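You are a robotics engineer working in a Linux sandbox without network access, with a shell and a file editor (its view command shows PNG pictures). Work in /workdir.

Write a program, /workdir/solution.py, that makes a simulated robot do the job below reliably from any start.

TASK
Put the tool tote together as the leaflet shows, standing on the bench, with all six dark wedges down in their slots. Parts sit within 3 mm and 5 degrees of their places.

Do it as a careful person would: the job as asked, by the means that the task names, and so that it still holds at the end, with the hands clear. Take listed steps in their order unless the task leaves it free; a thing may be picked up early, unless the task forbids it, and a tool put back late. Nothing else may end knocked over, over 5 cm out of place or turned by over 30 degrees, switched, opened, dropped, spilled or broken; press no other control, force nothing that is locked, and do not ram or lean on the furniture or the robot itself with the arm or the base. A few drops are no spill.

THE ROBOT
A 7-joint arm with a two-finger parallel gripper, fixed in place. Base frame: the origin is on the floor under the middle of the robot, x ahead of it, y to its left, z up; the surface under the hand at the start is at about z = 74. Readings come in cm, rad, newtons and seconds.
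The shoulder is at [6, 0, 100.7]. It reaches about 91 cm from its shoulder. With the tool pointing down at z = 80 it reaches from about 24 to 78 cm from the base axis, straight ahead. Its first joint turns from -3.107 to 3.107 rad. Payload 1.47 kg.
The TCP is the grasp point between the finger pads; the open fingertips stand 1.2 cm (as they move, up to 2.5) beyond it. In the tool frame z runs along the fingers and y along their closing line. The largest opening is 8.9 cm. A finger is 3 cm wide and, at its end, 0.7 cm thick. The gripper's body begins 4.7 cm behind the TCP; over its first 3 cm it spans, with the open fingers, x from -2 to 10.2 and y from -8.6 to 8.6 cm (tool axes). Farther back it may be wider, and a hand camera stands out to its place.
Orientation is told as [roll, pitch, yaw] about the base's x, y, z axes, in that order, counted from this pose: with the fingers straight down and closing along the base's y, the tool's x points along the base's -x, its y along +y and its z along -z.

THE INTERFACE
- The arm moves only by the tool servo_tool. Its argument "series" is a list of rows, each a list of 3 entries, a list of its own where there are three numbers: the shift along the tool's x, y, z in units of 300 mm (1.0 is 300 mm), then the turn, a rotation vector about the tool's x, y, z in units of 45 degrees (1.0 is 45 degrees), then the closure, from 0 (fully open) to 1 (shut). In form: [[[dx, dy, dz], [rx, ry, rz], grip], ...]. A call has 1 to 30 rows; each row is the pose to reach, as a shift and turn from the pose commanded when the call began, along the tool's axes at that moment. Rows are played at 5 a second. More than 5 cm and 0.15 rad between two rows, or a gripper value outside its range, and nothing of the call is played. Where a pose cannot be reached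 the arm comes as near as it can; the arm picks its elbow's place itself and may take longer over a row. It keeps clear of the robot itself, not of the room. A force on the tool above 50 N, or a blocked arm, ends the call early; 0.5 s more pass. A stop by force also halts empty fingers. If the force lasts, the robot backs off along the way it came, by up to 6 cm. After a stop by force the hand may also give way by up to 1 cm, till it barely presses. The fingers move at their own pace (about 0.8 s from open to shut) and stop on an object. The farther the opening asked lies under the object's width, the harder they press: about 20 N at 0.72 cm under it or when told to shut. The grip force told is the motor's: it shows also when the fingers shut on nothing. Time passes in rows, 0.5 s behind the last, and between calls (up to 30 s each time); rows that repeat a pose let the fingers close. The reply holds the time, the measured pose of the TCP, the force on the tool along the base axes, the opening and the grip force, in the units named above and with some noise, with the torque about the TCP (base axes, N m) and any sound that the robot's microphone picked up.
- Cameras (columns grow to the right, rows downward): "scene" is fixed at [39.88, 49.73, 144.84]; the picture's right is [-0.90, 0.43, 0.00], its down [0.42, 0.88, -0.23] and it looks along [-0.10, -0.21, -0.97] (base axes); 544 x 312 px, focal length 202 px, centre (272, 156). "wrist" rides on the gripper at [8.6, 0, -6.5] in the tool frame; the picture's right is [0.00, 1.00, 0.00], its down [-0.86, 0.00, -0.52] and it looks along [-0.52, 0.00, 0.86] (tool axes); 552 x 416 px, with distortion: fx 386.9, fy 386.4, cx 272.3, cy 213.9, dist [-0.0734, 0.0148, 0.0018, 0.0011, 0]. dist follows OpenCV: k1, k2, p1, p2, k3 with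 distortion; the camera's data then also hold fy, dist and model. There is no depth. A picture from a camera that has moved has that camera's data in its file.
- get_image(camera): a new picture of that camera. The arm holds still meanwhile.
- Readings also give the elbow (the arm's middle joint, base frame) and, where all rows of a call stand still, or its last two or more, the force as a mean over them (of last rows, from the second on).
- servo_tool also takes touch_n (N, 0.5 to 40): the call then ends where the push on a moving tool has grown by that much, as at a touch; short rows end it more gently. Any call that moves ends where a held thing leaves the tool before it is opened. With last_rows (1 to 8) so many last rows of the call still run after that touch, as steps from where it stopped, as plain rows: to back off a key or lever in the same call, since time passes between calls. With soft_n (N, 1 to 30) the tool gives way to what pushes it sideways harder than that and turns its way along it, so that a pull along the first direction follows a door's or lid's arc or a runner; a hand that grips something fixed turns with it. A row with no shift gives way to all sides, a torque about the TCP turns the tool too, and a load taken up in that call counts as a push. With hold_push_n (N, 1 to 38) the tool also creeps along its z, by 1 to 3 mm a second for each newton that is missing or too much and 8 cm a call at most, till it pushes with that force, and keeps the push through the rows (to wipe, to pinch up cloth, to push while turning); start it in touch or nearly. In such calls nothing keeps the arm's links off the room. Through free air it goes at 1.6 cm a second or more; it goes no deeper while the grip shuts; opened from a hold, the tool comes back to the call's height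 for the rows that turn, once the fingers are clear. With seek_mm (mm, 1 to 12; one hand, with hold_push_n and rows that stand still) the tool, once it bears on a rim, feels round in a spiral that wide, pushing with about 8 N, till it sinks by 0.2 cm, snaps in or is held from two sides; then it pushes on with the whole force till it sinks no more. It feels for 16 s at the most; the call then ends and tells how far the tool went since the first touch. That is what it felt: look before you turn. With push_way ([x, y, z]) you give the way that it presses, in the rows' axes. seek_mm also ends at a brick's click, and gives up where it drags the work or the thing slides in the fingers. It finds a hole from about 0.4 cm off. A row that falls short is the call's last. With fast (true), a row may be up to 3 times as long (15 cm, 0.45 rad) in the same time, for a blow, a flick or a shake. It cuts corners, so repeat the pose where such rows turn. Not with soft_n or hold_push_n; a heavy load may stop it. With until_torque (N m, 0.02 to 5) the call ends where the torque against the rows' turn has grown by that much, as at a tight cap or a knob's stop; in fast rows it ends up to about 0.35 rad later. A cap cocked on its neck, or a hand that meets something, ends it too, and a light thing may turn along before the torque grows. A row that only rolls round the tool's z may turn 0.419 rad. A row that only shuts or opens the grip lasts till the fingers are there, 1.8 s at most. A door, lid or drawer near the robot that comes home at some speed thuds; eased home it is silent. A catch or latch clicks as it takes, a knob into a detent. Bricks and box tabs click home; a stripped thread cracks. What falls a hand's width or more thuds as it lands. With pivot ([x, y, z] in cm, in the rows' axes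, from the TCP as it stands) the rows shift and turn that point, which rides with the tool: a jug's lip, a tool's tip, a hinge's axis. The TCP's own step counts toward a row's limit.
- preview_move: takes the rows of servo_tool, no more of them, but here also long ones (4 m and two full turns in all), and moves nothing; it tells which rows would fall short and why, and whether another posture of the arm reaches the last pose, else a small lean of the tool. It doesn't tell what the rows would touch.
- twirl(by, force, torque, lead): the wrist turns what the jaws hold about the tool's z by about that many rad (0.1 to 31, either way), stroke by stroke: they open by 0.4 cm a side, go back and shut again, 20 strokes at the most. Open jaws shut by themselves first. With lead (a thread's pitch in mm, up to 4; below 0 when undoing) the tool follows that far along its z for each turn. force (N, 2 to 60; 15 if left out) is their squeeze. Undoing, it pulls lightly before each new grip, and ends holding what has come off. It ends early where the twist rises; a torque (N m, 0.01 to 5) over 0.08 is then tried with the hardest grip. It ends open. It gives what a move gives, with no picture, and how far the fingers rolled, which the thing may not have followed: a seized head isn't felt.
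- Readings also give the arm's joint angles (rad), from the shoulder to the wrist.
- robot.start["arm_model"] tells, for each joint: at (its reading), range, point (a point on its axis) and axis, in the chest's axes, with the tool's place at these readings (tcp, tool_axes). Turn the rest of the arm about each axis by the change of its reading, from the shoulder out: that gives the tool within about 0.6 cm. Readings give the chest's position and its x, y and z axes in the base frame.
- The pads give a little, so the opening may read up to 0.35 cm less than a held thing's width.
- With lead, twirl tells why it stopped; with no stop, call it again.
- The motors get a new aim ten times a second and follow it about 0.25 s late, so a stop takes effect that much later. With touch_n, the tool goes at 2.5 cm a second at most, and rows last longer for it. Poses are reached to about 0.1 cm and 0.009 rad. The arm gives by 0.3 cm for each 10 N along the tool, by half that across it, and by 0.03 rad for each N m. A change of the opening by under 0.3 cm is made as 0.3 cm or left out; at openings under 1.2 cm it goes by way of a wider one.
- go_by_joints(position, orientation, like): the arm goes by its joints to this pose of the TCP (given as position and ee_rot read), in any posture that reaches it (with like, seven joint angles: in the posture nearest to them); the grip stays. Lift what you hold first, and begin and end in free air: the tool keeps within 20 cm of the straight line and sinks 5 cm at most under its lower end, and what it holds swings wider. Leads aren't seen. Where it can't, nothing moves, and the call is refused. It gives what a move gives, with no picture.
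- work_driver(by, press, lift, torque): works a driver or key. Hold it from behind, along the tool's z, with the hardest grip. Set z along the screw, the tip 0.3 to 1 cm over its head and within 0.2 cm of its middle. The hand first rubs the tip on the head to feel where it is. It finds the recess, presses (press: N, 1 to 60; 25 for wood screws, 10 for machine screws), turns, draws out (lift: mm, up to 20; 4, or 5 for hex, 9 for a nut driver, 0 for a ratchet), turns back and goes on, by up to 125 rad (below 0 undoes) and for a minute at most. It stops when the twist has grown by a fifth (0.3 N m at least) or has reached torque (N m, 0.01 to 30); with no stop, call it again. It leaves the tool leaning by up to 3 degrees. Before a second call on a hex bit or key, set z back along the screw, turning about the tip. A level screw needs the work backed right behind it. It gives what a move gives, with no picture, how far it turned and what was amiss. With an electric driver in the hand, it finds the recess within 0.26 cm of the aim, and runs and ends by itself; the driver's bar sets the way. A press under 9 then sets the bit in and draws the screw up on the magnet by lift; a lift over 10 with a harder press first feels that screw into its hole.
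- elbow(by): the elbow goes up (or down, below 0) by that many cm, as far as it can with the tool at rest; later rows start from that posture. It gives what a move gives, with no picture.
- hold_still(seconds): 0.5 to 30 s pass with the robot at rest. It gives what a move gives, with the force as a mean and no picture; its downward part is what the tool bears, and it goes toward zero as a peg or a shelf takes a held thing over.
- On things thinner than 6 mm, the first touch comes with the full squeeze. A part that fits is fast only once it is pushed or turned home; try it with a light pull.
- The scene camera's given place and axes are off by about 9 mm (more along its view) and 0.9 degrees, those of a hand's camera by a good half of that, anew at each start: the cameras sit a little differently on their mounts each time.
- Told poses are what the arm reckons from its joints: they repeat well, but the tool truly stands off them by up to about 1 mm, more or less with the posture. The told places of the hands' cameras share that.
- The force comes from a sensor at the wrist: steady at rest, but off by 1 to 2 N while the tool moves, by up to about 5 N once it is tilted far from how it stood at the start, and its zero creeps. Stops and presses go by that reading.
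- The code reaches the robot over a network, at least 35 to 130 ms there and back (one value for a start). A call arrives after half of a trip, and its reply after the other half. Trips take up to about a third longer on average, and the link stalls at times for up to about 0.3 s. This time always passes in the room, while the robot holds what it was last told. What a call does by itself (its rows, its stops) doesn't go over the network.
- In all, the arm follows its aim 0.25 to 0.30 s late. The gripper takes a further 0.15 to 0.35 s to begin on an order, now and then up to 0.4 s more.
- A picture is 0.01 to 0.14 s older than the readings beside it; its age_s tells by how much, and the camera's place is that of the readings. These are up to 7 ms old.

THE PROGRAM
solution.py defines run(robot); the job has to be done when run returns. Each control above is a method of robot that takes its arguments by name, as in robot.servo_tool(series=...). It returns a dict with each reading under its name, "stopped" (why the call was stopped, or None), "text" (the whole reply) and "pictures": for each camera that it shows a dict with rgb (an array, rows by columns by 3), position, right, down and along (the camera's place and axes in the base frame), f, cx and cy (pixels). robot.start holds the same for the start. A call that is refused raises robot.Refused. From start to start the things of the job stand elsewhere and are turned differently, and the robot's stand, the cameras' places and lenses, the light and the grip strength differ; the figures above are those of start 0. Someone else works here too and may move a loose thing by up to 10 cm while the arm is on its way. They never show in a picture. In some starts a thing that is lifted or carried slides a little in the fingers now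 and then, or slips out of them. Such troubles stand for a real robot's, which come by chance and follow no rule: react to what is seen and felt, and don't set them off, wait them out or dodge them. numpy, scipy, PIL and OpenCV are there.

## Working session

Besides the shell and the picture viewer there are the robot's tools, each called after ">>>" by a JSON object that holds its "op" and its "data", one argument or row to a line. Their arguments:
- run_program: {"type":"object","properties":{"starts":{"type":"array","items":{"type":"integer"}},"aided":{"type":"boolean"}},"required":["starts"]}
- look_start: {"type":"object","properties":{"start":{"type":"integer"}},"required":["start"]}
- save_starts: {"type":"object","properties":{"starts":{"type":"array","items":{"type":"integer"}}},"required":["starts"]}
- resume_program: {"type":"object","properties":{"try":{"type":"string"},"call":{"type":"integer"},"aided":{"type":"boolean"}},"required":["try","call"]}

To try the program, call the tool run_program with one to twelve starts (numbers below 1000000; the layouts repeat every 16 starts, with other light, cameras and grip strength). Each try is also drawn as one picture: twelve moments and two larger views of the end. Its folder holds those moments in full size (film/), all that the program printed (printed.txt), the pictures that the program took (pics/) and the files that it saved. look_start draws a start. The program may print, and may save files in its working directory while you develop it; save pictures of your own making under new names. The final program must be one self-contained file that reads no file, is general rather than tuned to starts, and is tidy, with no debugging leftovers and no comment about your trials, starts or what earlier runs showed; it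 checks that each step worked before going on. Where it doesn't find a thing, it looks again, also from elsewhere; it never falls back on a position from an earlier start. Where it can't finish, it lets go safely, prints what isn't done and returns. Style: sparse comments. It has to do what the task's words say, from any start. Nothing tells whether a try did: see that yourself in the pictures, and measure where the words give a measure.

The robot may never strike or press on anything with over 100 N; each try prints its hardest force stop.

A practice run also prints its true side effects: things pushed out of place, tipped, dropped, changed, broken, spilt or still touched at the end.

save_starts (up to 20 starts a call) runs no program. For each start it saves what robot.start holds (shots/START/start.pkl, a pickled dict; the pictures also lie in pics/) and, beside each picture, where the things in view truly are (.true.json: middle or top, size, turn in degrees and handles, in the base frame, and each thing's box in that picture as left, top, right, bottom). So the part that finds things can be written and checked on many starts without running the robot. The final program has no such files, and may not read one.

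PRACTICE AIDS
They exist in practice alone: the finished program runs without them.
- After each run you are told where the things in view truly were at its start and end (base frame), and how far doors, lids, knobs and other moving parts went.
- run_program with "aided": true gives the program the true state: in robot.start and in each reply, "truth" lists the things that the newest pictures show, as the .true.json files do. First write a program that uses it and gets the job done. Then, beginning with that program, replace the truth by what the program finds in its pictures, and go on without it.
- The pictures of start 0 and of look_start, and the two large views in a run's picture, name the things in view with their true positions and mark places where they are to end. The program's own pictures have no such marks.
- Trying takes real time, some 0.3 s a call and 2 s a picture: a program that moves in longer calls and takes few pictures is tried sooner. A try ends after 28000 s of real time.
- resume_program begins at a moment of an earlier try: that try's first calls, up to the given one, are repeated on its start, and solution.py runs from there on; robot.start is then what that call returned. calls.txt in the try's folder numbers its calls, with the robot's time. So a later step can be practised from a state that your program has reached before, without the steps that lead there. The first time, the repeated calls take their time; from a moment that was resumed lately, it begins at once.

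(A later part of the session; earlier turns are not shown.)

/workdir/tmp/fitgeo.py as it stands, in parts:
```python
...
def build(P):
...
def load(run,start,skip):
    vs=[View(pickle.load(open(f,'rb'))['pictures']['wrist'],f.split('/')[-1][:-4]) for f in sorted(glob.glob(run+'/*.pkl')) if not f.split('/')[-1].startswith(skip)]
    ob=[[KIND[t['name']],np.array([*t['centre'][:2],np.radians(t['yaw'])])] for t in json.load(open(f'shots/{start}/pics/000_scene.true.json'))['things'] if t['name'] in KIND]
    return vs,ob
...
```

View /workdir/tmp/v.png

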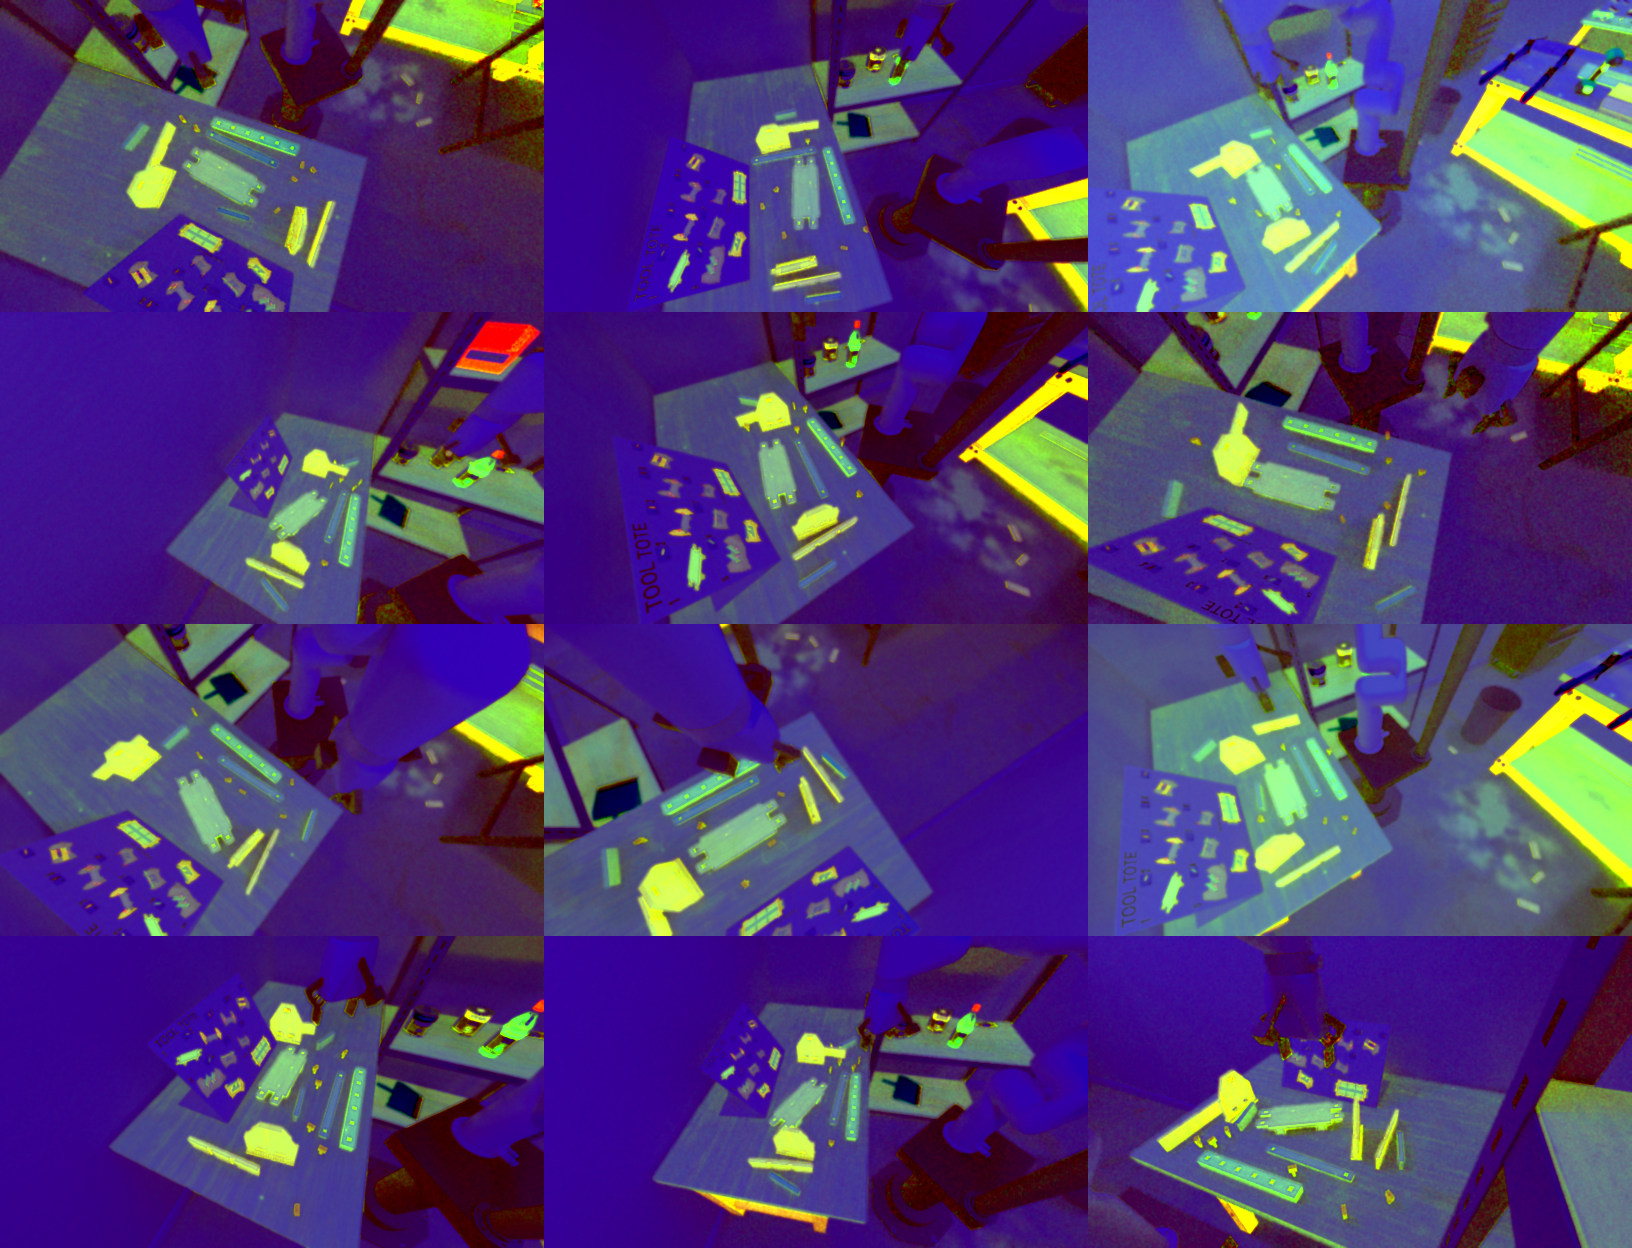

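```bash
cd /workdir
cat > src/10_geom.py <<'E'
"""Assembles the tool tote: ends, four wedges, sides, dividers, handle bar, two wedges.

Lengths are in cm and angles in rad. A pose is a 4x4 matrix in the base frame.
"""
import itertools

import cv2
import numpy as np
from scipy.spatial import ConvexHull
from scipy.spatial.transform import Rotation

# ---------------------------------------------------------------- geometry

X, Y, Z = np.eye(3)


def pose(R=np.eye(3), t=(0, 0, 0)):
    T = np.eye(4)
    T[:3, :3], T[:3, 3] = R, t
    return T


def shift(*t):
    return pose(t=t if len(t) == 3 else t[0])


def spin(w):
    return pose(cv2.Rodrigues(np.array(w, float))[0])


def spin_about(point, w):
    return shift(point) @ spin(w) @ shift(-np.asarray(point))


def inv(T):
    return pose(T[:3, :3].T, -T[:3, :3].T @ T[:3, 3])


def carry(T, points):
    return np.asarray(points) @ T[:3, :3].T + T[:3, 3]


def rotvec(T):
    return Rotation.from_matrix(T[:3, :3]).as_rotvec()


def norm(v):
    return np.linalg.norm(v, axis=-1)


def unit(v):
    return v / np.maximum(norm(v), 1e-9)[..., None]


def wrap(angle):
    return (angle + np.pi) % (2 * np.pi) - np.pi


def heading(v):
    return np.arctan2(v[1], v[0])


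def blend(A, B, k):
    D = inv(A) @ B
    return A @ shift(D[:3, 3] * k) @ spin(rotvec(D) * k)


def line(A, B, step=1.0, turn=0.1):
    """Poses from A (left out) to B."""
    D = inv(A) @ B
    n = int(max(norm(D[:3, 3]) / step, norm(rotvec(D)) / turn, 1) + 0.999)
    return [blend(A, B, k / n) for k in range(1, n + 1)]


def box(x0, x1, y0, y1, z0, z1, z1_far=None):
    z2 = z1 if z1_far is None else z1_far
    return np.array([[x0, y0, z0], [x1, y0, z0], [x1, y1, z0], [x0, y1, z0],
                     [x0, y0, z1], [x1, y0, z1], [x1, y1, z2], [x0, y1, z2]], float)


def mirrored(blocks, axis):
    return blocks + [b * (1 - 2 * axis) for b in blocks]


def planes(blocks):
    a, b, c = (blocks[:, i] for i in ([0, 4, 0, 1, 2, 3], [1, 5, 1, 2, 3, 0], [2, 6, 5, 6, 7, 4]))
    normals = unit(np.cross(b - a, c - a))
    normals *= np.sign(((a - blocks.mean(1)[:, None]) * normals).sum(2))[..., None]
    return normals, (normals * a).sum(2)


def hidden(normals, offsets, points, eye):
    """Which points have one of these convex blocks between themselves and the eye."""
    flat = normals.reshape(-1, 3).T
    rate = ((eye - points) @ flat).reshape(len(points), -1, 6)
    rate[np.abs(rate) < 1e-9] = 1e-9
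    t = (offsets - (points @ flat).reshape(rate.shape)) / rate
    return (np.where(rate < 0, t, 0).max(2).clip(0) < np.where(rate > 0, t, 1).min(2).clip(None, 1)).any(1)


class Shape:
    """A solid made of convex blocks, with points along its edges and over its skin."""

    def __init__(self, name, tone, blocks, twins=(), rests=(), spacing=0.3):
        self.name, self.tone, self.blocks = name, tone, np.array(blocks)
        self.normals, self.offsets = planes(self.blocks)
        corners = self.blocks.reshape(-1, 3)
        self.hull = corners[ConvexHull(corners).vertices]
        self.low, self.high = corners.min(0), corners.max(0)
        self.middle, self.radius = (self.low + self.high) / 2, norm(self.high - self.low) / 2
        self.twins = [np.eye(4)] + [spin_about(self.middle, np.pi * axis) for axis in twins]
        self.rests = [self.set_down(spin(w)) for w in [(0, 0, 0), *rests]]
        self.trace_edges(spacing)
        self.cover_skin(max(0.7, spacing))

    def set_down(self, T):
        x, y, _ = carry(T, self.middle)
        return shift(-x, -y, -carry(T, self.hull)[:, 2].min()) @ T

    def inside(self, points):
        depth = (points @ self.normals.reshape(-1, 3).T).reshape(*points.shape[:-1], -1, 6)
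        return (depth < self.offsets + 1e-6).all(-1).any(-1)

    def trace_edges(self, spacing):
        angles = (np.arange(24) + 0.37) * np.pi / 12
        pairs = [(i, (i + 1) % 4) for i in range(4)]
        pairs += [(i + 4, j + 4) for i, j in pairs] + [(i, i + 4) for i in range(4)]
        rows = []
        for block, (i, j) in itertools.product(self.blocks, pairs):
            length = norm(block[j] - block[i])
            if length < 0.2:
                continue
            n = max(1, int(length / spacing))
            along = (block[j] - block[i]) / length
            points = block[i] + np.outer((np.arange(n) + 0.5) / n * length, along)
            u = unit(np.cross(along, [0.3, 0.5, 0.8]))
            ring = np.outer(np.cos(angles), u) + np.outer(np.sin(angles), np.cross(along, u))
            for point, solid in zip(points, self.inside(points[:, None] + 0.01 * ring)):
                if solid.sum() not in (0, 12, 24):
                    rows.append([*point, *along, *unit(ring[~solid].mean(0)), np.cos(solid.mean() * np.pi)])
        rows = np.array(rows)
        keys = np.c_[rows[:, :3] * 1.3 / spacing, np.abs(rows[:, 3:6]) * 5].round()
        rows = rows[np.unique(keys, axis=0, return_index=True)[1]]
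        self.along, self.outward, self.sharpness = rows[:, 3:6], rows[:, 6:9], rows[:, 9]
        self.edges = rows[:, :3] - 0.025 * self.outward * (self.sharpness > 0)[:, None]  # edges are eased

    def cover_skin(self, spacing):
        points = []
        for b in self.blocks:
            counts = [int(norm(b[i] - b[0]) / spacing) + 2 for i in (1, 3, 4)]
            u, v, w = (g.reshape(-1, 1) for g in np.meshgrid(*(np.linspace(0, 1, n) for n in counts)))
            low, high = ((b[k] * (1 - u) + b[k + 1] * u) * (1 - v) + (b[k + 3] * (1 - u) + b[k + 2] * u) * v
                         for k in (0, 4))
            points.append((low * (1 - w) + high * w)[(np.c_[u, v, w] % 1 == 0).any(1)])
        points = np.concatenate(points)
        self.skin = points[np.unique((points * 4).round(), axis=0, return_index=True)[1]]


def slotted_tip(x0, y, half, z0, z1):
    near, far, slot = 11.445, 12.725, 0.64
    return [box(x0, near, y - half, y + half, z0, z1), box(far, 14, y - half, y + half, z0, z1),
            box(near, far, y - half, y - slot, z0, z1), box(near, far, y + slot, y + half, z0, z1)]


def end_blocks():
    def roof(y):
        return 16.4 - (y - 2.6) * 7.2 / 4.3

    return [box(-1.7, 1.7, -6.9, 6.9, 0, 1.2), box(-0.7, 0.7, -6.9, 6.9, 1.2, 2.56),
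            box(-0.7, 0.7, -1.26, 1.26, 2.56, 4.04), box(-0.7, 0.7, -2.6, 2.6, 4.04, 13.36),
            box(-0.7, 0.7, -2.6, 2.6, 15.04, 16.4), box(-0.7, -0.65, -1.24, 1.24, 13.36, 15.04),
            *mirrored([box(-0.7, 0.7, 1.24, 2.6, 13.36, 15.04), box(-0.7, 0.7, 3.94, 4.96, 2.56, 4.04),
                       box(-0.7, 0.7, 2.6, 4.96, 4.04, 16.4, roof(4.96)),
                       box(-0.7, 0.2, 4.96, 6.24, 2.56, roof(4.96), roof(6.24)),
                       box(-0.7, 0.7, 6.24, 6.9, 2.56, roof(6.24), 9.2)], Y)]


def wedge_blocks():
    tip = np.r_[box(-0.4, 0.4, -0.4, 0.4, 0, 1)[:4], box(-0.6, 0.6, -0.6, 0.6, 0, 0.6)[4:]]
    return [box(-0.6, 0.6, -1.2, 1.2, 2.2, 4.2), box(-0.6, 0.6, -0.6, 0.6, 0.6, 2.2), tip]


def stand_blocks():
    cuts = [-16.2] + [(i - 2.5) * 5.6 + d for i in range(6) for d in (-0.67, 0.67)] + [16.2]
    return mirrored([box(-16.2, 16.2, 0.67, 1.8, 0, 2.8)], Y) + [
        box(a, b, -0.67, 0.67, 0, 2.8) for a, b in zip(cuts[::2], cuts[1::2])]


QUARTER = np.pi / 2
BOTTOM = Shape('bottom', 'beech', [box(-10, 10, -4.95, 4.95, 2.6, 4)] + mirrored(
    [box(5.2, 8, -4.95, 4.95, 0, 2.6)] + mirrored(slotted_tip(10, 2.6, 1.3, 2.6, 4), Y), X), [Z])
END = Shape('end', 'cherry', end_blocks(), [], [Y * (QUARTER + 0.066), -Y * (QUARTER + 0.066)])
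SIDE = Shape('side', 'cherry', [box(-10.45, 10.45, -0.6, 0.2, 0, 5.4), box(-2.76, 2.76, 0.2, 0.6, 0, 5.4)]
             + mirrored([box(4.04, 10.45, 0.2, 0.6, 0, 5.4)], X), [Y], [X * QUARTER, -X * QUARTER, Y * QUARTER])
DIVIDER = Shape('divider', 'pine', [box(-5.35, 5.35, -0.6, 0.6, 0, 4)], [X, Y, Z], [X * QUARTER, Y * QUARTER])
HANDLE = Shape('handle bar', 'pine', mirrored(slotted_tip(0, 0, 1.2, 0, 1.6), X), [X, Y, Z], [X * QUARTER])
WEDGE = Shape('wedge', 'walnut', wedge_blocks(), [Z], [Y * QUARTER, X * QUARTER, X * np.pi], 0.2)
STAND = Shape('key stand', 'deal', stand_blocks(), [Z], spacing=0.5)
LEAFLET = Shape('leaflet', 'grey', [carry(shift(0, -9.65, 0) @ spin(-0.47 * X), box(-21, 21, 0, 0.1, 0.1, 29.7))],
                spacing=1.2)


class Thing:
    def __init__(self, shape, T):
        self.shape, self.T = shape, T
        self.seat = None

    @property
    def middle(self):
        return carry(self.T, self.shape.middle)

    @property
    def skin(self):
        return carry(self.T, self.shape.skin)

E
cat > src/20_vision.py <<'E'

# ---------------------------------------------------------------- vision

CAMERA = pose(Rotation.from_matrix([[0, -0.8558, -0.5172], [1, 0, 0], [0, -0.5172, 0.8558]]).as_matrix(),
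              (8.63, 0, -6.41))
# Mean and spread of log(R/G), log(G/B) and log(G), counted from the bench's colour.
TONES = {
    'bench': [((0, 0, 0), (.02, .022, .2)), ((.02, .03, -.55), (.025, .035, .3))],
    'grey': [((-.035, -.12, -.2), (.04, .05, .8))],
    'beech': [((.14, .165, .1), (.025, .03, .2)), ((.2, .27, -.7), (.05, .08, .5))],
    'cherry': [((.35, .3, -.65), (.06, .08, .5))],
    'pine': [((.03, .07, .27), (.02, .025, .15)), ((.09, .17, -.4), (.035, .05, .3))],
    'walnut': [((.23, .14, -1.15), (.05, .08, .3))],
    'deal': [((.08, .19, .15), (.025, .035, .2)), ((.16, .34, -.6), (.05, .08, .4))],
}
ON_BENCH = np.array([3, 3, 0.02, 0.0005, 0.0005, 0.5])


def tip_reach(opening):
    return np.interp(opening, [0, 1.2, 2.7, 4.5, 6.7, 8.9], [2.45, 2.42, 2.36, 2.2, 1.8, 1.2])


def finger_blocks(opening, margin=0.0):
    y, tip, m = opening / 2, tip_reach(opening), margin
    return np.array(mirrored([box(-1.5 - m, 1.5 + m, y - m / 3, y + 0.75 + m, tip - 1.9, tip + m),
                              box(-1.5 - m, 1.5 + m, y - m / 3, y + 1.35 + m, -4.7, tip - 1.8 + m)], Y))


def sample(image, uv):
    flat = np.asarray(uv, np.float32).reshape(-1, 2)
    pad = -len(flat) % 512
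    grid = np.r_[flat, np.zeros((pad, 2), np.float32)].reshape(-1, 512, 2)
    out = cv2.remap(image, grid, None, cv2.INTER_LINEAR, borderMode=cv2.BORDER_REPLICATE)
    return out.reshape(-1, *image.shape[2:])[:len(flat)].reshape(*uv.shape[:-1], *image.shape[2:])


def tone_shares(colour):
    like = {}
    for tone, modes in TONES.items():
        like[tone] = sum((1 + (((colour - np.float32(mean)) / np.float32(spread)) ** 2).sum(-1) / 4) ** -4
                         / np.float32(np.prod(spread) ** 0.5) for mean, spread in modes)
    ground = like['bench'] + like['grey']
    rivals = 0.15 * (sum(like.values()) - ground)
    return {tone: l / (l + 0.01 + rivals + (ground - l if tone in ('bench', 'grey') else ground - 0.15 * l))
            for tone, l in like.items()}


class Camera:
    """What is learnt about a camera: how it sits on its mount and how it shows the bench."""

    def __init__(self):
        self.offset, self.bench = np.eye(4), None


class View:
    def __init__(self, picture, camera, opening=None):
        self.camera, self.opening = camera, opening
        axes = np.c_[picture['right'], picture['down'], picture['along']]
        self.told = pose(Rotation.from_matrix(axes).as_matrix(), picture['position'])
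        self.tool = self.told @ inv(CAMERA)
        self.focal = np.array([picture['f'], picture.get('fy', picture['f'])])
        self.centre = np.array([picture['cx'], picture['cy']]) - 0.5
        self.dist = picture.get('dist', np.zeros(5))
        rgb = np.asarray(picture['rgb'], np.float32)
        self.size = np.array(rgb.shape[1::-1])
        self.image = cv2.GaussianBlur(rgb, (0, 0), 0.6)
        log = np.log(cv2.GaussianBlur(rgb, (0, 0), 1.0) + 4)
        self.colour = np.dstack([log[..., 0] - log[..., 1], log[..., 1] - log[..., 2], log[..., 1]])
        self.shares = None

    @property
    def T(self):
        return self.told @ self.camera.offset

    def tone(self, name):
        if self.shares is None:
            colour = self.colour - self.camera.bench
            plain = (np.abs(colour) < [0.025, 0.03, 0.7]).all(2)
            if plain.mean() > 0.1:
                colour[..., 2] -= np.clip(np.percentile(colour[plain, 2], 60), -0.3, 0.3)
            self.shares = tone_shares(colour)
        return self.shares[name]

    def project(self, points):
        c = carry(inv(self.T), points)
        depth = np.maximum(c[..., 2], 1)
        x, y = c[..., 0] / depth, c[..., 1] / depth
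        k1, k2, p1, p2, k3 = self.dist
        r2 = np.minimum(x * x + y * y, 2)
        gain = 1 + r2 * (k1 + r2 * (k2 + r2 * k3))
        uv = np.stack([x * gain + 2 * p1 * x * y + p2 * (r2 + 2 * x * x),
                       y * gain + p1 * (r2 + 2 * y * y) + 2 * p2 * x * y], -1) * self.focal + self.centre
        return uv, (c[..., 2] > 3) & (uv > 4).all(-1) & (uv < self.size - 5).all(-1)

    def outline(self, blocks):
        mask = np.zeros(self.size[::-1], np.uint8)
        for block in blocks:
            if carry(inv(self.T), block)[:, 2].max() > 3:
                cv2.fillConvexPoly(mask, cv2.convexHull(self.project(block)[0].round().astype(np.int32)), 1)
        return mask

    def fingers(self):
        return [] if self.opening is None else carry(self.tool, finger_blocks(self.opening, 0.15))

    def visible(self, shape, T, others):
        """Indices of the edge points that this picture can show."""
        eye = self.T[:3, 3]
        index = np.nonzero(self.project(carry(T, shape.edges))[1])[0]
        lifted = shape.edges + 0.05 * shape.outward
        if len(index):
            index = index[~hidden(shape.normals, shape.offsets, lifted[index], carry(inv(T), eye))]
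        if len(index) and self.opening is not None:
            index = index[~hidden(*planes(self.fingers()), carry(T, lifted[index]), eye)]
        ray = carry(T, shape.middle) - eye
        for other in others:
            k = np.clip((other.middle - eye) @ ray / (ray @ ray), 0, 1)
            if len(index) and norm(eye + k * ray - other.middle) < other.shape.radius + k * shape.radius + 1:
                back = inv(other.T)
                index = index[~hidden(other.shape.normals, other.shape.offsets,
                                      carry(back @ T, lifted[index]), carry(back, eye))]
        return index

    def match(self, shape, T, index, span):
        """Seeks each edge point across its edge: offset (px), weight, slope (px per cm), support, rim."""
        points, along, outward = carry(T, shape.edges[index]), *(
            v[index] @ T[:3, :3].T for v in (shape.along, shape.outward))
        rays = points - self.T[:3, 3]
        across = unit(np.cross(rays, along))
        across *= np.where((across * outward).sum(1) < 0, -1, 1)[:, None]
        rim = np.abs((unit(np.cross(across, along)) * outward).sum(1)) < shape.sharpness[index]
        uv, framed = self.project(points)
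        tangent = unit(self.project(points + 0.02 * along)[0] - uv)
        normal = tangent[:, ::-1] * [1, -1]
        gain = ((self.project(points + 0.02 * across)[0] - uv) * normal).sum(1) / 0.02
        normal *= np.sign(gain)[:, None]
        steps = np.arange(-span - 2.5, span + 2.6, 0.5)
        spots = uv[:, None] + normal[:, None] * steps[:, None]
        profile = sum(sample(self.image, spots + k * tangent[:, None]) for k in (-1.5, 0, 1.5)) / 3
        slope = norm(profile[:, 5:-3] - profile[:, 3:-5]) / np.sqrt(profile[:, 4:-4].mean(2) / 120 + 0.1)
        tone = sample(self.tone(shape.tone), spots)
        inner, outer, steps = tone[:, :-8], tone[:, 8:], steps[4:-4]
        fitting = np.where(rim[:, None], (0.15 + 0.85 * inner) * (1 - 0.6 * outer),
                           0.15 + 0.85 * np.minimum(inner, outer))
        merit = slope / (slope + 15) * fitting * np.exp(-0.5 * (steps / (0.6 * span)) ** 2)
        merit = merit[:, 1:-1] * ((slope[:, 1:-1] > slope[:, :-2]) & (slope[:, 1:-1] >= slope[:, 2:]))
        i, j = np.arange(len(index)), merit.argmax(1) + 1
        a, b, c = slope[i, j - 1], slope[i, j], slope[i, j + 1]
        found = framed & (merit.max(1) > 0)
        offset = np.where(found, steps[j] + 0.25 * (a - c) / np.minimum(a - 2 * b + c, -1e-6), span)
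        weight = found * np.clip(b / 20, 0, 1) ** 2 * np.clip(fitting[i, j] * 2.5, 0, 1)
        support = found * np.clip((b - 3) / 7, 0, 1) * np.exp(-0.5 * (offset / 0.9) ** 2)
        support *= np.clip(0.2 + 2 * inner[i, j], 0, 1)
        return offset, weight / (1 + (offset / (0.3 * span)) ** 2) ** 2, across * np.abs(gain)[:, None], support, rim


class Fit:
    """Draws a shape's edges onto those in some pictures.

    spread holds what is known beforehand: three shifts and three turns, about the axes of the pose `about`.
    """

    def __init__(self, shape, T, views, others, spread=ON_BENCH, about=None, spans=(6, 5, 4, 3, 2, 2), start=None):
        about = shift(T[:3, 3]) if about is None else about
        back, self.T, stiffness = inv(about), T if start is None else start, np.diag(np.asarray(spread, float) ** -2)
        for step, span in enumerate(spans):
            if step in (0, len(spans) - 2):
                seen = [(v, i) for v in views for i in [v.visible(shape, self.T, others)] if len(i) > 3]
            moved = back @ self.T @ inv(T) @ about
            H, g = stiffness.copy(), -stiffness @ np.r_[moved[:3, 3], rotvec(moved)]
            support, rims = [np.zeros(0)], [np.zeros(0, bool)]
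            for view, index in seen:
                offset, weight, slope, good, rim = view.match(shape, self.T, index, span)
                slope = slope @ about[:3, :3]
                J = np.c_[slope, np.cross(carry(back @ self.T, shape.edges[index]), slope)]
                H += J.T @ (J * weight[:, None])
                g += J.T @ (weight * offset)
                support.append(good)
                rims.append(rim)
            change = np.linalg.solve(H, g)
            self.T = about @ shift(change[:3]) @ spin(change[3:]) @ back @ self.T
        support, rims = np.concatenate(support), np.concatenate(rims)
        self.count, self.total = rims.sum(), support.sum()
        self.score = support[rims].sum() / (self.count + 3)
        self.doubt = np.sqrt(np.diag(np.linalg.inv(H)))


def calibrate(camera, things, views, spans):
    """Fits the camera's offset together with the things' places. Returns how far the bench's height moved."""
    rise = 0.0
    for span in spans:
        n = 7 + 3 * len(things)
        H, g = np.diag(np.r_[[4.0] * 3, [1e4] * 3, 4.0, np.ones(n - 7)]), np.zeros(n)
        for view, (k, thing) in itertools.product(views, enumerate(things)):
            index = view.visible(thing.shape, thing.T, [t for t in things if t is not thing])
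            if len(index) < 10:
                continue
            offset, weight, slope, _, _ = view.match(thing.shape, thing.T, index, span)
            points = carry(thing.T, thing.shape.edges[index])
            local = slope @ view.T[:3, :3]
            J = np.zeros((len(index), n))
            J[:, :7] = np.c_[-local, -np.cross(carry(inv(view.T), points), local), slope[:, 2]]
            J[:, 7 + 3 * k:10 + 3 * k] = np.c_[slope[:, :2], np.cross(points - thing.T[:3, 3], slope)[:, 2]]
            H += J.T @ (J * weight[:, None])
            g += J.T @ (weight * offset)
        change = np.linalg.solve(H, g)
        camera.offset = camera.offset @ shift(change[:3]) @ spin(change[3:6])
        for thing, (x, y, turn) in zip(things, change[7:].reshape(-1, 3)):
            thing.T = shift(x, y, change[6]) @ spin_about(thing.T[:3, 3], turn * Z) @ thing.T
        rise += change[6]
    return rise


def floor_grid(low, high, cell):
    return np.stack(np.meshgrid(*(np.arange(a, b, cell) for a, b in zip(low, high))), -1)


def at_height(grid, z):
    return np.concatenate([grid, np.full((*grid.shape[:-1], 1), z)], -1)


def template_peaks(shape, rest, evidence, grid, count):
    """Places on the grid where slices of the resting shape agree with evidence(height)."""
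    cell = grid[0, 1, 0] - grid[0, 0, 0]
    hull = carry(rest, shape.hull)
    top, reach = hull[:, 2].max(), norm(hull[:, :2]).max()
    half = int((reach + 1.5) / cell) + 1
    patch = floor_grid([-half * cell] * 2, [(half + 0.5) * cell] * 2, cell / 2)[:4 * half + 1, :4 * half + 1]
    layers = []
    for z in [top - 0.1] + ([0.55 * top, 0.2 * top] if top > 3 else []):
        solid = shape.inside(carry(inv(rest), at_height(patch, z))).astype(np.float32)
        if shape is LEAFLET or not solid.any():
            solid = np.max([shape.inside(carry(inv(rest), at_height(patch, z + d)))
                            for d in np.arange(-1.2, 0.1, 0.1)], 0).astype(np.float32)
        ring = cv2.dilate(solid, np.ones((2 * int(2 / cell) + 1,) * 2)) - cv2.dilate(solid, np.ones((3, 3)))
        kernel = solid / solid.sum() - (0.3 if layers else 0.7) * ring / ring.sum()
        layers.append((kernel * (0.5 if layers else 1), evidence(z)))
    halves = any(np.allclose((rest @ twin @ inv(rest))[:3, :3], spin(np.pi * Z)[:3, :3], atol=0.01)
                 for twin in shape.twins) or (shape is not LEAFLET and top > 5)
    turns = np.arange(0, np.pi if halves else 2 * np.pi, min(0.26, 1.0 / reach))
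    best, best_turn = np.full(grid.shape[:2], -9, np.float32), np.zeros(grid.shape[:2])
    for turn in turns:
        warp = cv2.getRotationMatrix2D((2 * half, 2 * half), -np.degrees(turn), 1)
        score = 0
        for kernel, layer in layers:
            turned = cv2.blur(cv2.warpAffine(kernel, warp, kernel.shape), (3, 3))[::2, ::2] * 4
            score = score + cv2.filter2D(layer, -1, turned, borderType=cv2.BORDER_CONSTANT)
        best_turn[score > best] = turn
        best = np.maximum(best, score)
    best /= (len(layers) + 1) / 2
    peaks = []
    for _ in range(count):
        cell_index = np.unravel_index(best.argmax(), best.shape)
        peaks.append((best[cell_index], shift(*grid[cell_index], 0) @ spin(best_turn[cell_index] * Z) @ rest))
        best[norm(grid - grid[cell_index]) < max(1.5, 0.3 * reach)] = -9
    return peaks


def evidence_for(shape, views, others, grid, level):
    """How far the pictures agree that the shape's colour is at some height over the grid."""
    maps = []
    for view in views:
        free = 1 - view.outline(view.fingers()).astype(np.float32)
        for other in others:
            covered = cv2.dilate(view.outline(carry(other.T, other.shape.blocks)), np.ones((5, 5)))
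            free *= 1 - covered * (1 if other.shape is LEAFLET else np.minimum(1, 3 * view.tone(other.shape.tone)))
        maps.append(np.dstack([free * view.tone(shape.tone), free]))

    def evidence(z):
        total = 0
        for view, both in zip(views, maps):
            uv, framed = view.project(at_height(grid, level + z))
            total = total + sample(both, uv) * framed[..., None]
        return (total[..., 0] / (total[..., 1] + 0.4)).astype(np.float32)

    return evidence


def turned_round(shape, T):
    return spin_about(carry(T, shape.middle), np.pi * Z) @ T


def best_facing(shape, fit, views, others):
    """Ends and sides look much the same both ways round: takes the way that shows more of their edges."""
    if shape not in (END, SIDE):
        return fit
    return max(fit, Fit(shape, turned_round(shape, fit.T), views, others, spans=(3, 2, 2)), key=lambda f: f.total)


def overlap(shape, T, other):
    return other.shape.inside(carry(inv(other.T) @ T, shape.skin)).mean()


def search(shape, views, others, low, high, level, rests, count=4):
    """Fits of the shape where it may rest between the corners low and high, best first."""
    grid = floor_grid(low, high, 0.3 if shape is WEDGE else 1.0 if shape is LEAFLET else 0.4)
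    evidence = evidence_for(shape, views, others, grid, level)
    fits = []
    for rest in rests:
        for merit, T in template_peaks(shape, rest, evidence, grid, count):
            if merit > 0.12:
                T = shift(0, 0, level) @ T
                fit = best_facing(shape, Fit(shape, T, views, others, spans=(8, 6, 5, 4, 3, 2, 2)), views, others)
                if fit.count > 20 and all(overlap(shape, fit.T, other) < 0.1 for other in others):
                    fits.append(fit)
    return sorted(fits, key=lambda f: -f.score)

E
cat > build.sh <<'E'
#!/bin/bash
cd /workdir; cat src/[1-9]*.py > solution.py; cp solution.py tmp/sol.py
for f in "$@"; do cat $f >> solution.py; done
E
chmod +x build.sh; ./build.sh; cat > tmp/t1.py <<'E'
import time; t=time.time()
from sol import *
print(time.time()-t,[(s.name,len(s.edges),len(s.skin)) for s in (BOTTOM,END,SIDE,DIVIDER,HANDLE,WEDGE,STAND,LEAFLET)])
import pickle,glob
cam=Camera(); cam.offset=shift(.1094,.0264,-.16)@spin([.0014,.0126,-.0041]); cam.bench=np.float32([.06,.12,5.0])
vs=[View(pickle.load(open(f'runs/003_start14/{n}.pkl','rb'))['pictures']['wrist'],cam,8.88) for n in('all','l0','l3')]+[View(pickle.load(open(f'runs/004_start14/{n}.pkl','rb'))['pictures']['wrist'],cam,8.88) for n in('bot_6','endA_4','endA_8','endA_6')]
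T=shift(69.9,41.1,73.96)@spin(np.radians(-46)*Z)
f=Fit(LEAFLET,T,vs,[],spread=[3,3,.5,.2,.01,.1],about=T,spans=(25,25,20,15,10,8,6,4,3,2)); D=inv(T)@f.T; print(f.score,D[:3,3],rotvec(D)); print(carry(D,LEAFLET.hull).round(2))
ims=[]
for v in vs[:6]:
    im=np.uint8(v.image[...,::-1]).copy()
    for p in v.project(carry(f.T,LEAFLET.edges))[0]: cv2.circle(im,tuple(p.round().astype(int)),2,(0,0,255),-1)
    ims.append(im[::-1,::-1])
cv2.imwrite('tmp/v.png',np.vstack([np.hstack(ims[:3]),np.hstack(ims[3:])]))
E
python3 tmp/t1.py
```

```text
0.9478518962860107 [('bottom', 1180, 2216), ('end', 1042, 1928), ('side', 510, 1075), ('divider', 208, 282), ('handle bar', 524, 680), ('wedge', 184, 88), ('key stand', 540, 1896), ('leaflet', 120, 1406)]
0.7247642509346908 [-0.05417783 -0.10732519 -0.03015987] [-0.05415832 -0.00105524  0.00186562]
[[-21.04  -9.73   0.56]
 [ 20.96  -9.65   0.6 ]
 [ 20.96  -9.57   0.55]
 [-21.04  -9.65   0.51]
 [-21.09   5.08  26.18]
 [ 20.91   5.16  26.23]
 [ 20.91   5.25  26.18]
 [-21.09   5.17  26.13]]
```

View /workdir/tmp/v.png

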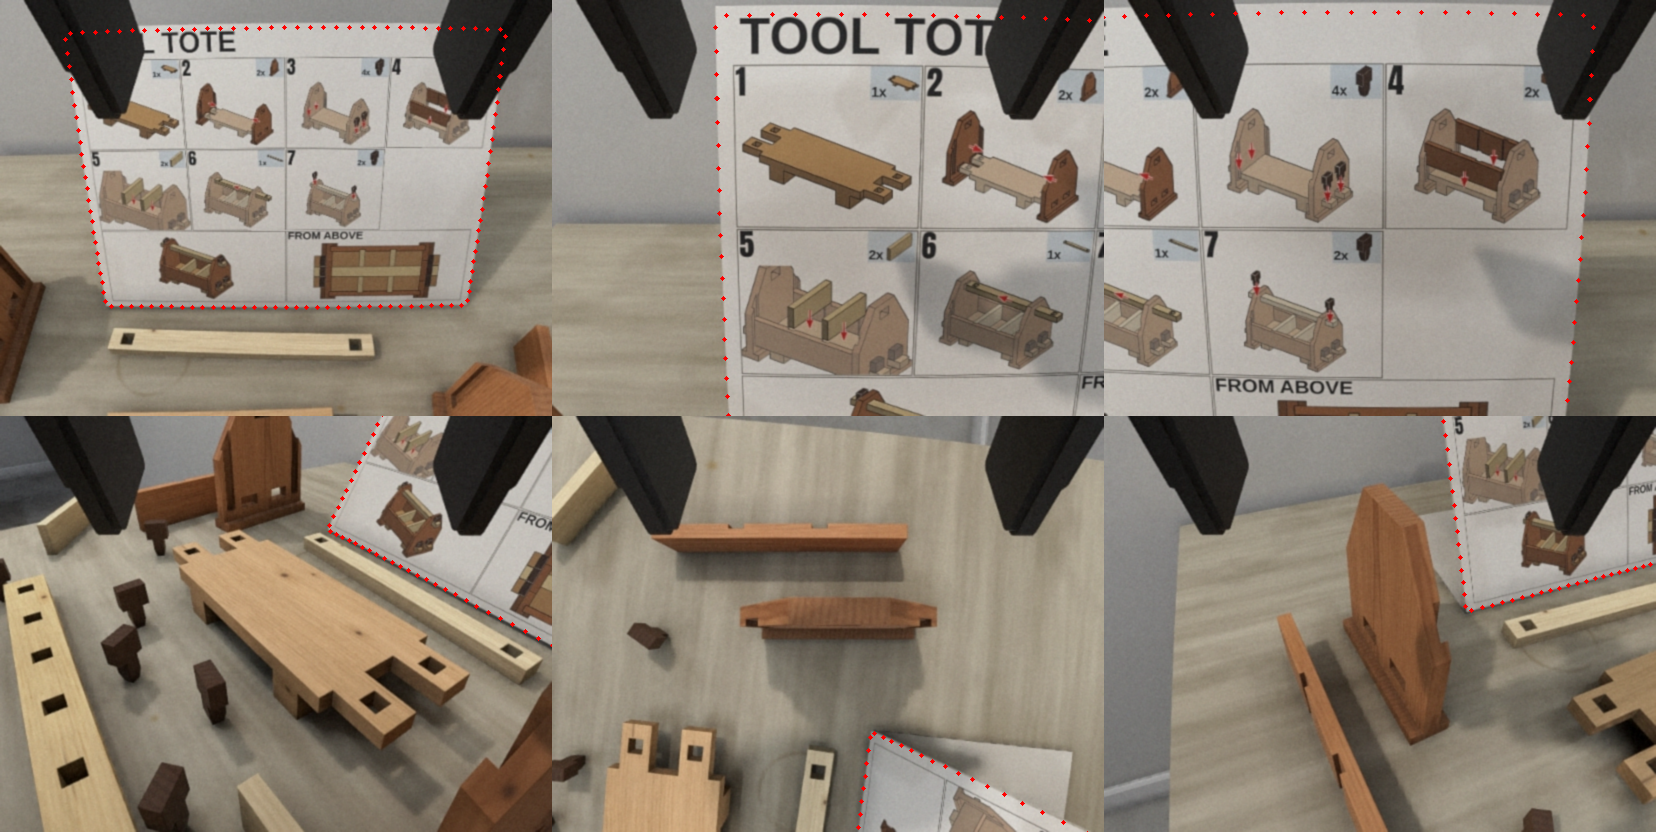

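```bash
cd /workdir && ls -la . src tmp runs && cat build.sh
```

```text
.:
total 64
drwxr-xr-x  8 agent agent  4096 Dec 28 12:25 .
drwxr-xr-x 22 root  root   4096 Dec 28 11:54 ..
-rwxr-xr-x  1 agent agent   130 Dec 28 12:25 build.sh
drwxr-xr-x  2 agent agent  4096 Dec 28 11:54 pics
drwxr-xr-x  9 agent agent  4096 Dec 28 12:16 runs
drwxr-xr-x 38 agent agent  4096 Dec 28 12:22 shots
-rw-r--r--  1 agent agent 24102 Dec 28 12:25 solution.py
drwxr-xr-x  2 agent agent  4096 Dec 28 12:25 src
drwxr-xr-x  3 agent agent  4096 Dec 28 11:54 start0
drwxr-xr-x  2 agent agent  4096 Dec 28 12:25 tmp

runs:
total 36
drwxr-xr-x 9 agent agent 4096 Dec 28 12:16 .
drwxr-xr-x 8 agent agent 4096 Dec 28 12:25 ..
drwxr-xr-x 3 agent agent 4096 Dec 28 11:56 002_start1
drwxr-xr-x 4 agent agent 4096 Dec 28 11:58 003_start14
drwxr-xr-x 4 agent agent 4096 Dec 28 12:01 004_start14
drwxr-xr-x 4 agent agent 4096 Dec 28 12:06 005_start9
drwxr-xr-x 4 agent agent 4096 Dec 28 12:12 006_start9
drwxr-xr-x 4 agent agent 4096 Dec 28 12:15 007_start9
drwxr-xr-x 4 agent agent 4096 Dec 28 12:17 008_start14

src:
total 40
drwxr-xr-x 2 agent agent  4096 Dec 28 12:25 .
drwxr-xr-x 8 agent agent  4096 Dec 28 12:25 ..
-rw-r--r-- 1 agent agent  8482 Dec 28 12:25 10_geom.py
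-rw-r--r-- 1 agent agent 15620 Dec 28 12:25 20_vision.py
-rw-r--r-- 1 agent agent  3903 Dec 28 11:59 x_base.py

tmp:
total 10484
drwxr-xr-x 2 agent agent    4096 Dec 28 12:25 .
drwxr-xr-x 8 agent agent    4096 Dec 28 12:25 ..
-rw-r--r-- 1 agent agent    1553 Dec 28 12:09 P14.pkl
-rw-r--r-- 1 agent agent    1503 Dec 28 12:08 P9.pkl
-rw-r--r-- 1 agent agent    2502 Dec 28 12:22 col.py
-rw-r--r-- 1 agent agent     645 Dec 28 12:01 crop.py
-rw-r--r-- 1 agent agent     692 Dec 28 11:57 e1.py
-rw-r--r-- 1 agent agent    1176 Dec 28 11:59 e2.py
-rw-r--r-- 1 agent agent    1685 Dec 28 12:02 e3.py
-rw-r--r-- 1 agent agent    1227 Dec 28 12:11 e4.py
-rw-r--r-- 1 agent agent    1834 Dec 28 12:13 e5.py
-rw-r--r-- 1 agent agent    1481 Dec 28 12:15 e6.py
-rw-r--r-- 1 agent agent     821 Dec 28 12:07 fg2.py
-rw-r--r-- 1 agent agent    1133 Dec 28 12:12 fing.py
-rw-r--r-- 1 agent agent    9258 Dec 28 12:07 fitgeo.py
-rw-r--r-- 1 agent agent    1079 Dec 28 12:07 h9.pkl
-rw-r--r-- 1 agent agent 4601428 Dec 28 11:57 m0.png
-rw-r--r-- 1 agent agent 4136277 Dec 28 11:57 m1.png
-rw-r--r-- 1 agent agent     834 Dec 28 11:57 mont.py
-rw-r--r-- 1 agent agent     560 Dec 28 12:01 sheet.py
-rw-r--r-- 1 agent agent   24102 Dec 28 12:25 sol.py
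-rw-r--r-- 1 agent agent    1060 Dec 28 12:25 t1.py
-rw-r--r-- 1 agent agent 1880860 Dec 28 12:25 v.png
#!/bin/bash
cd /workdir; cat src/[1-9]*.py > solution.py; cp solution.py tmp/sol.py
for f in "$@"; do cat $f >> solution.py; done
```

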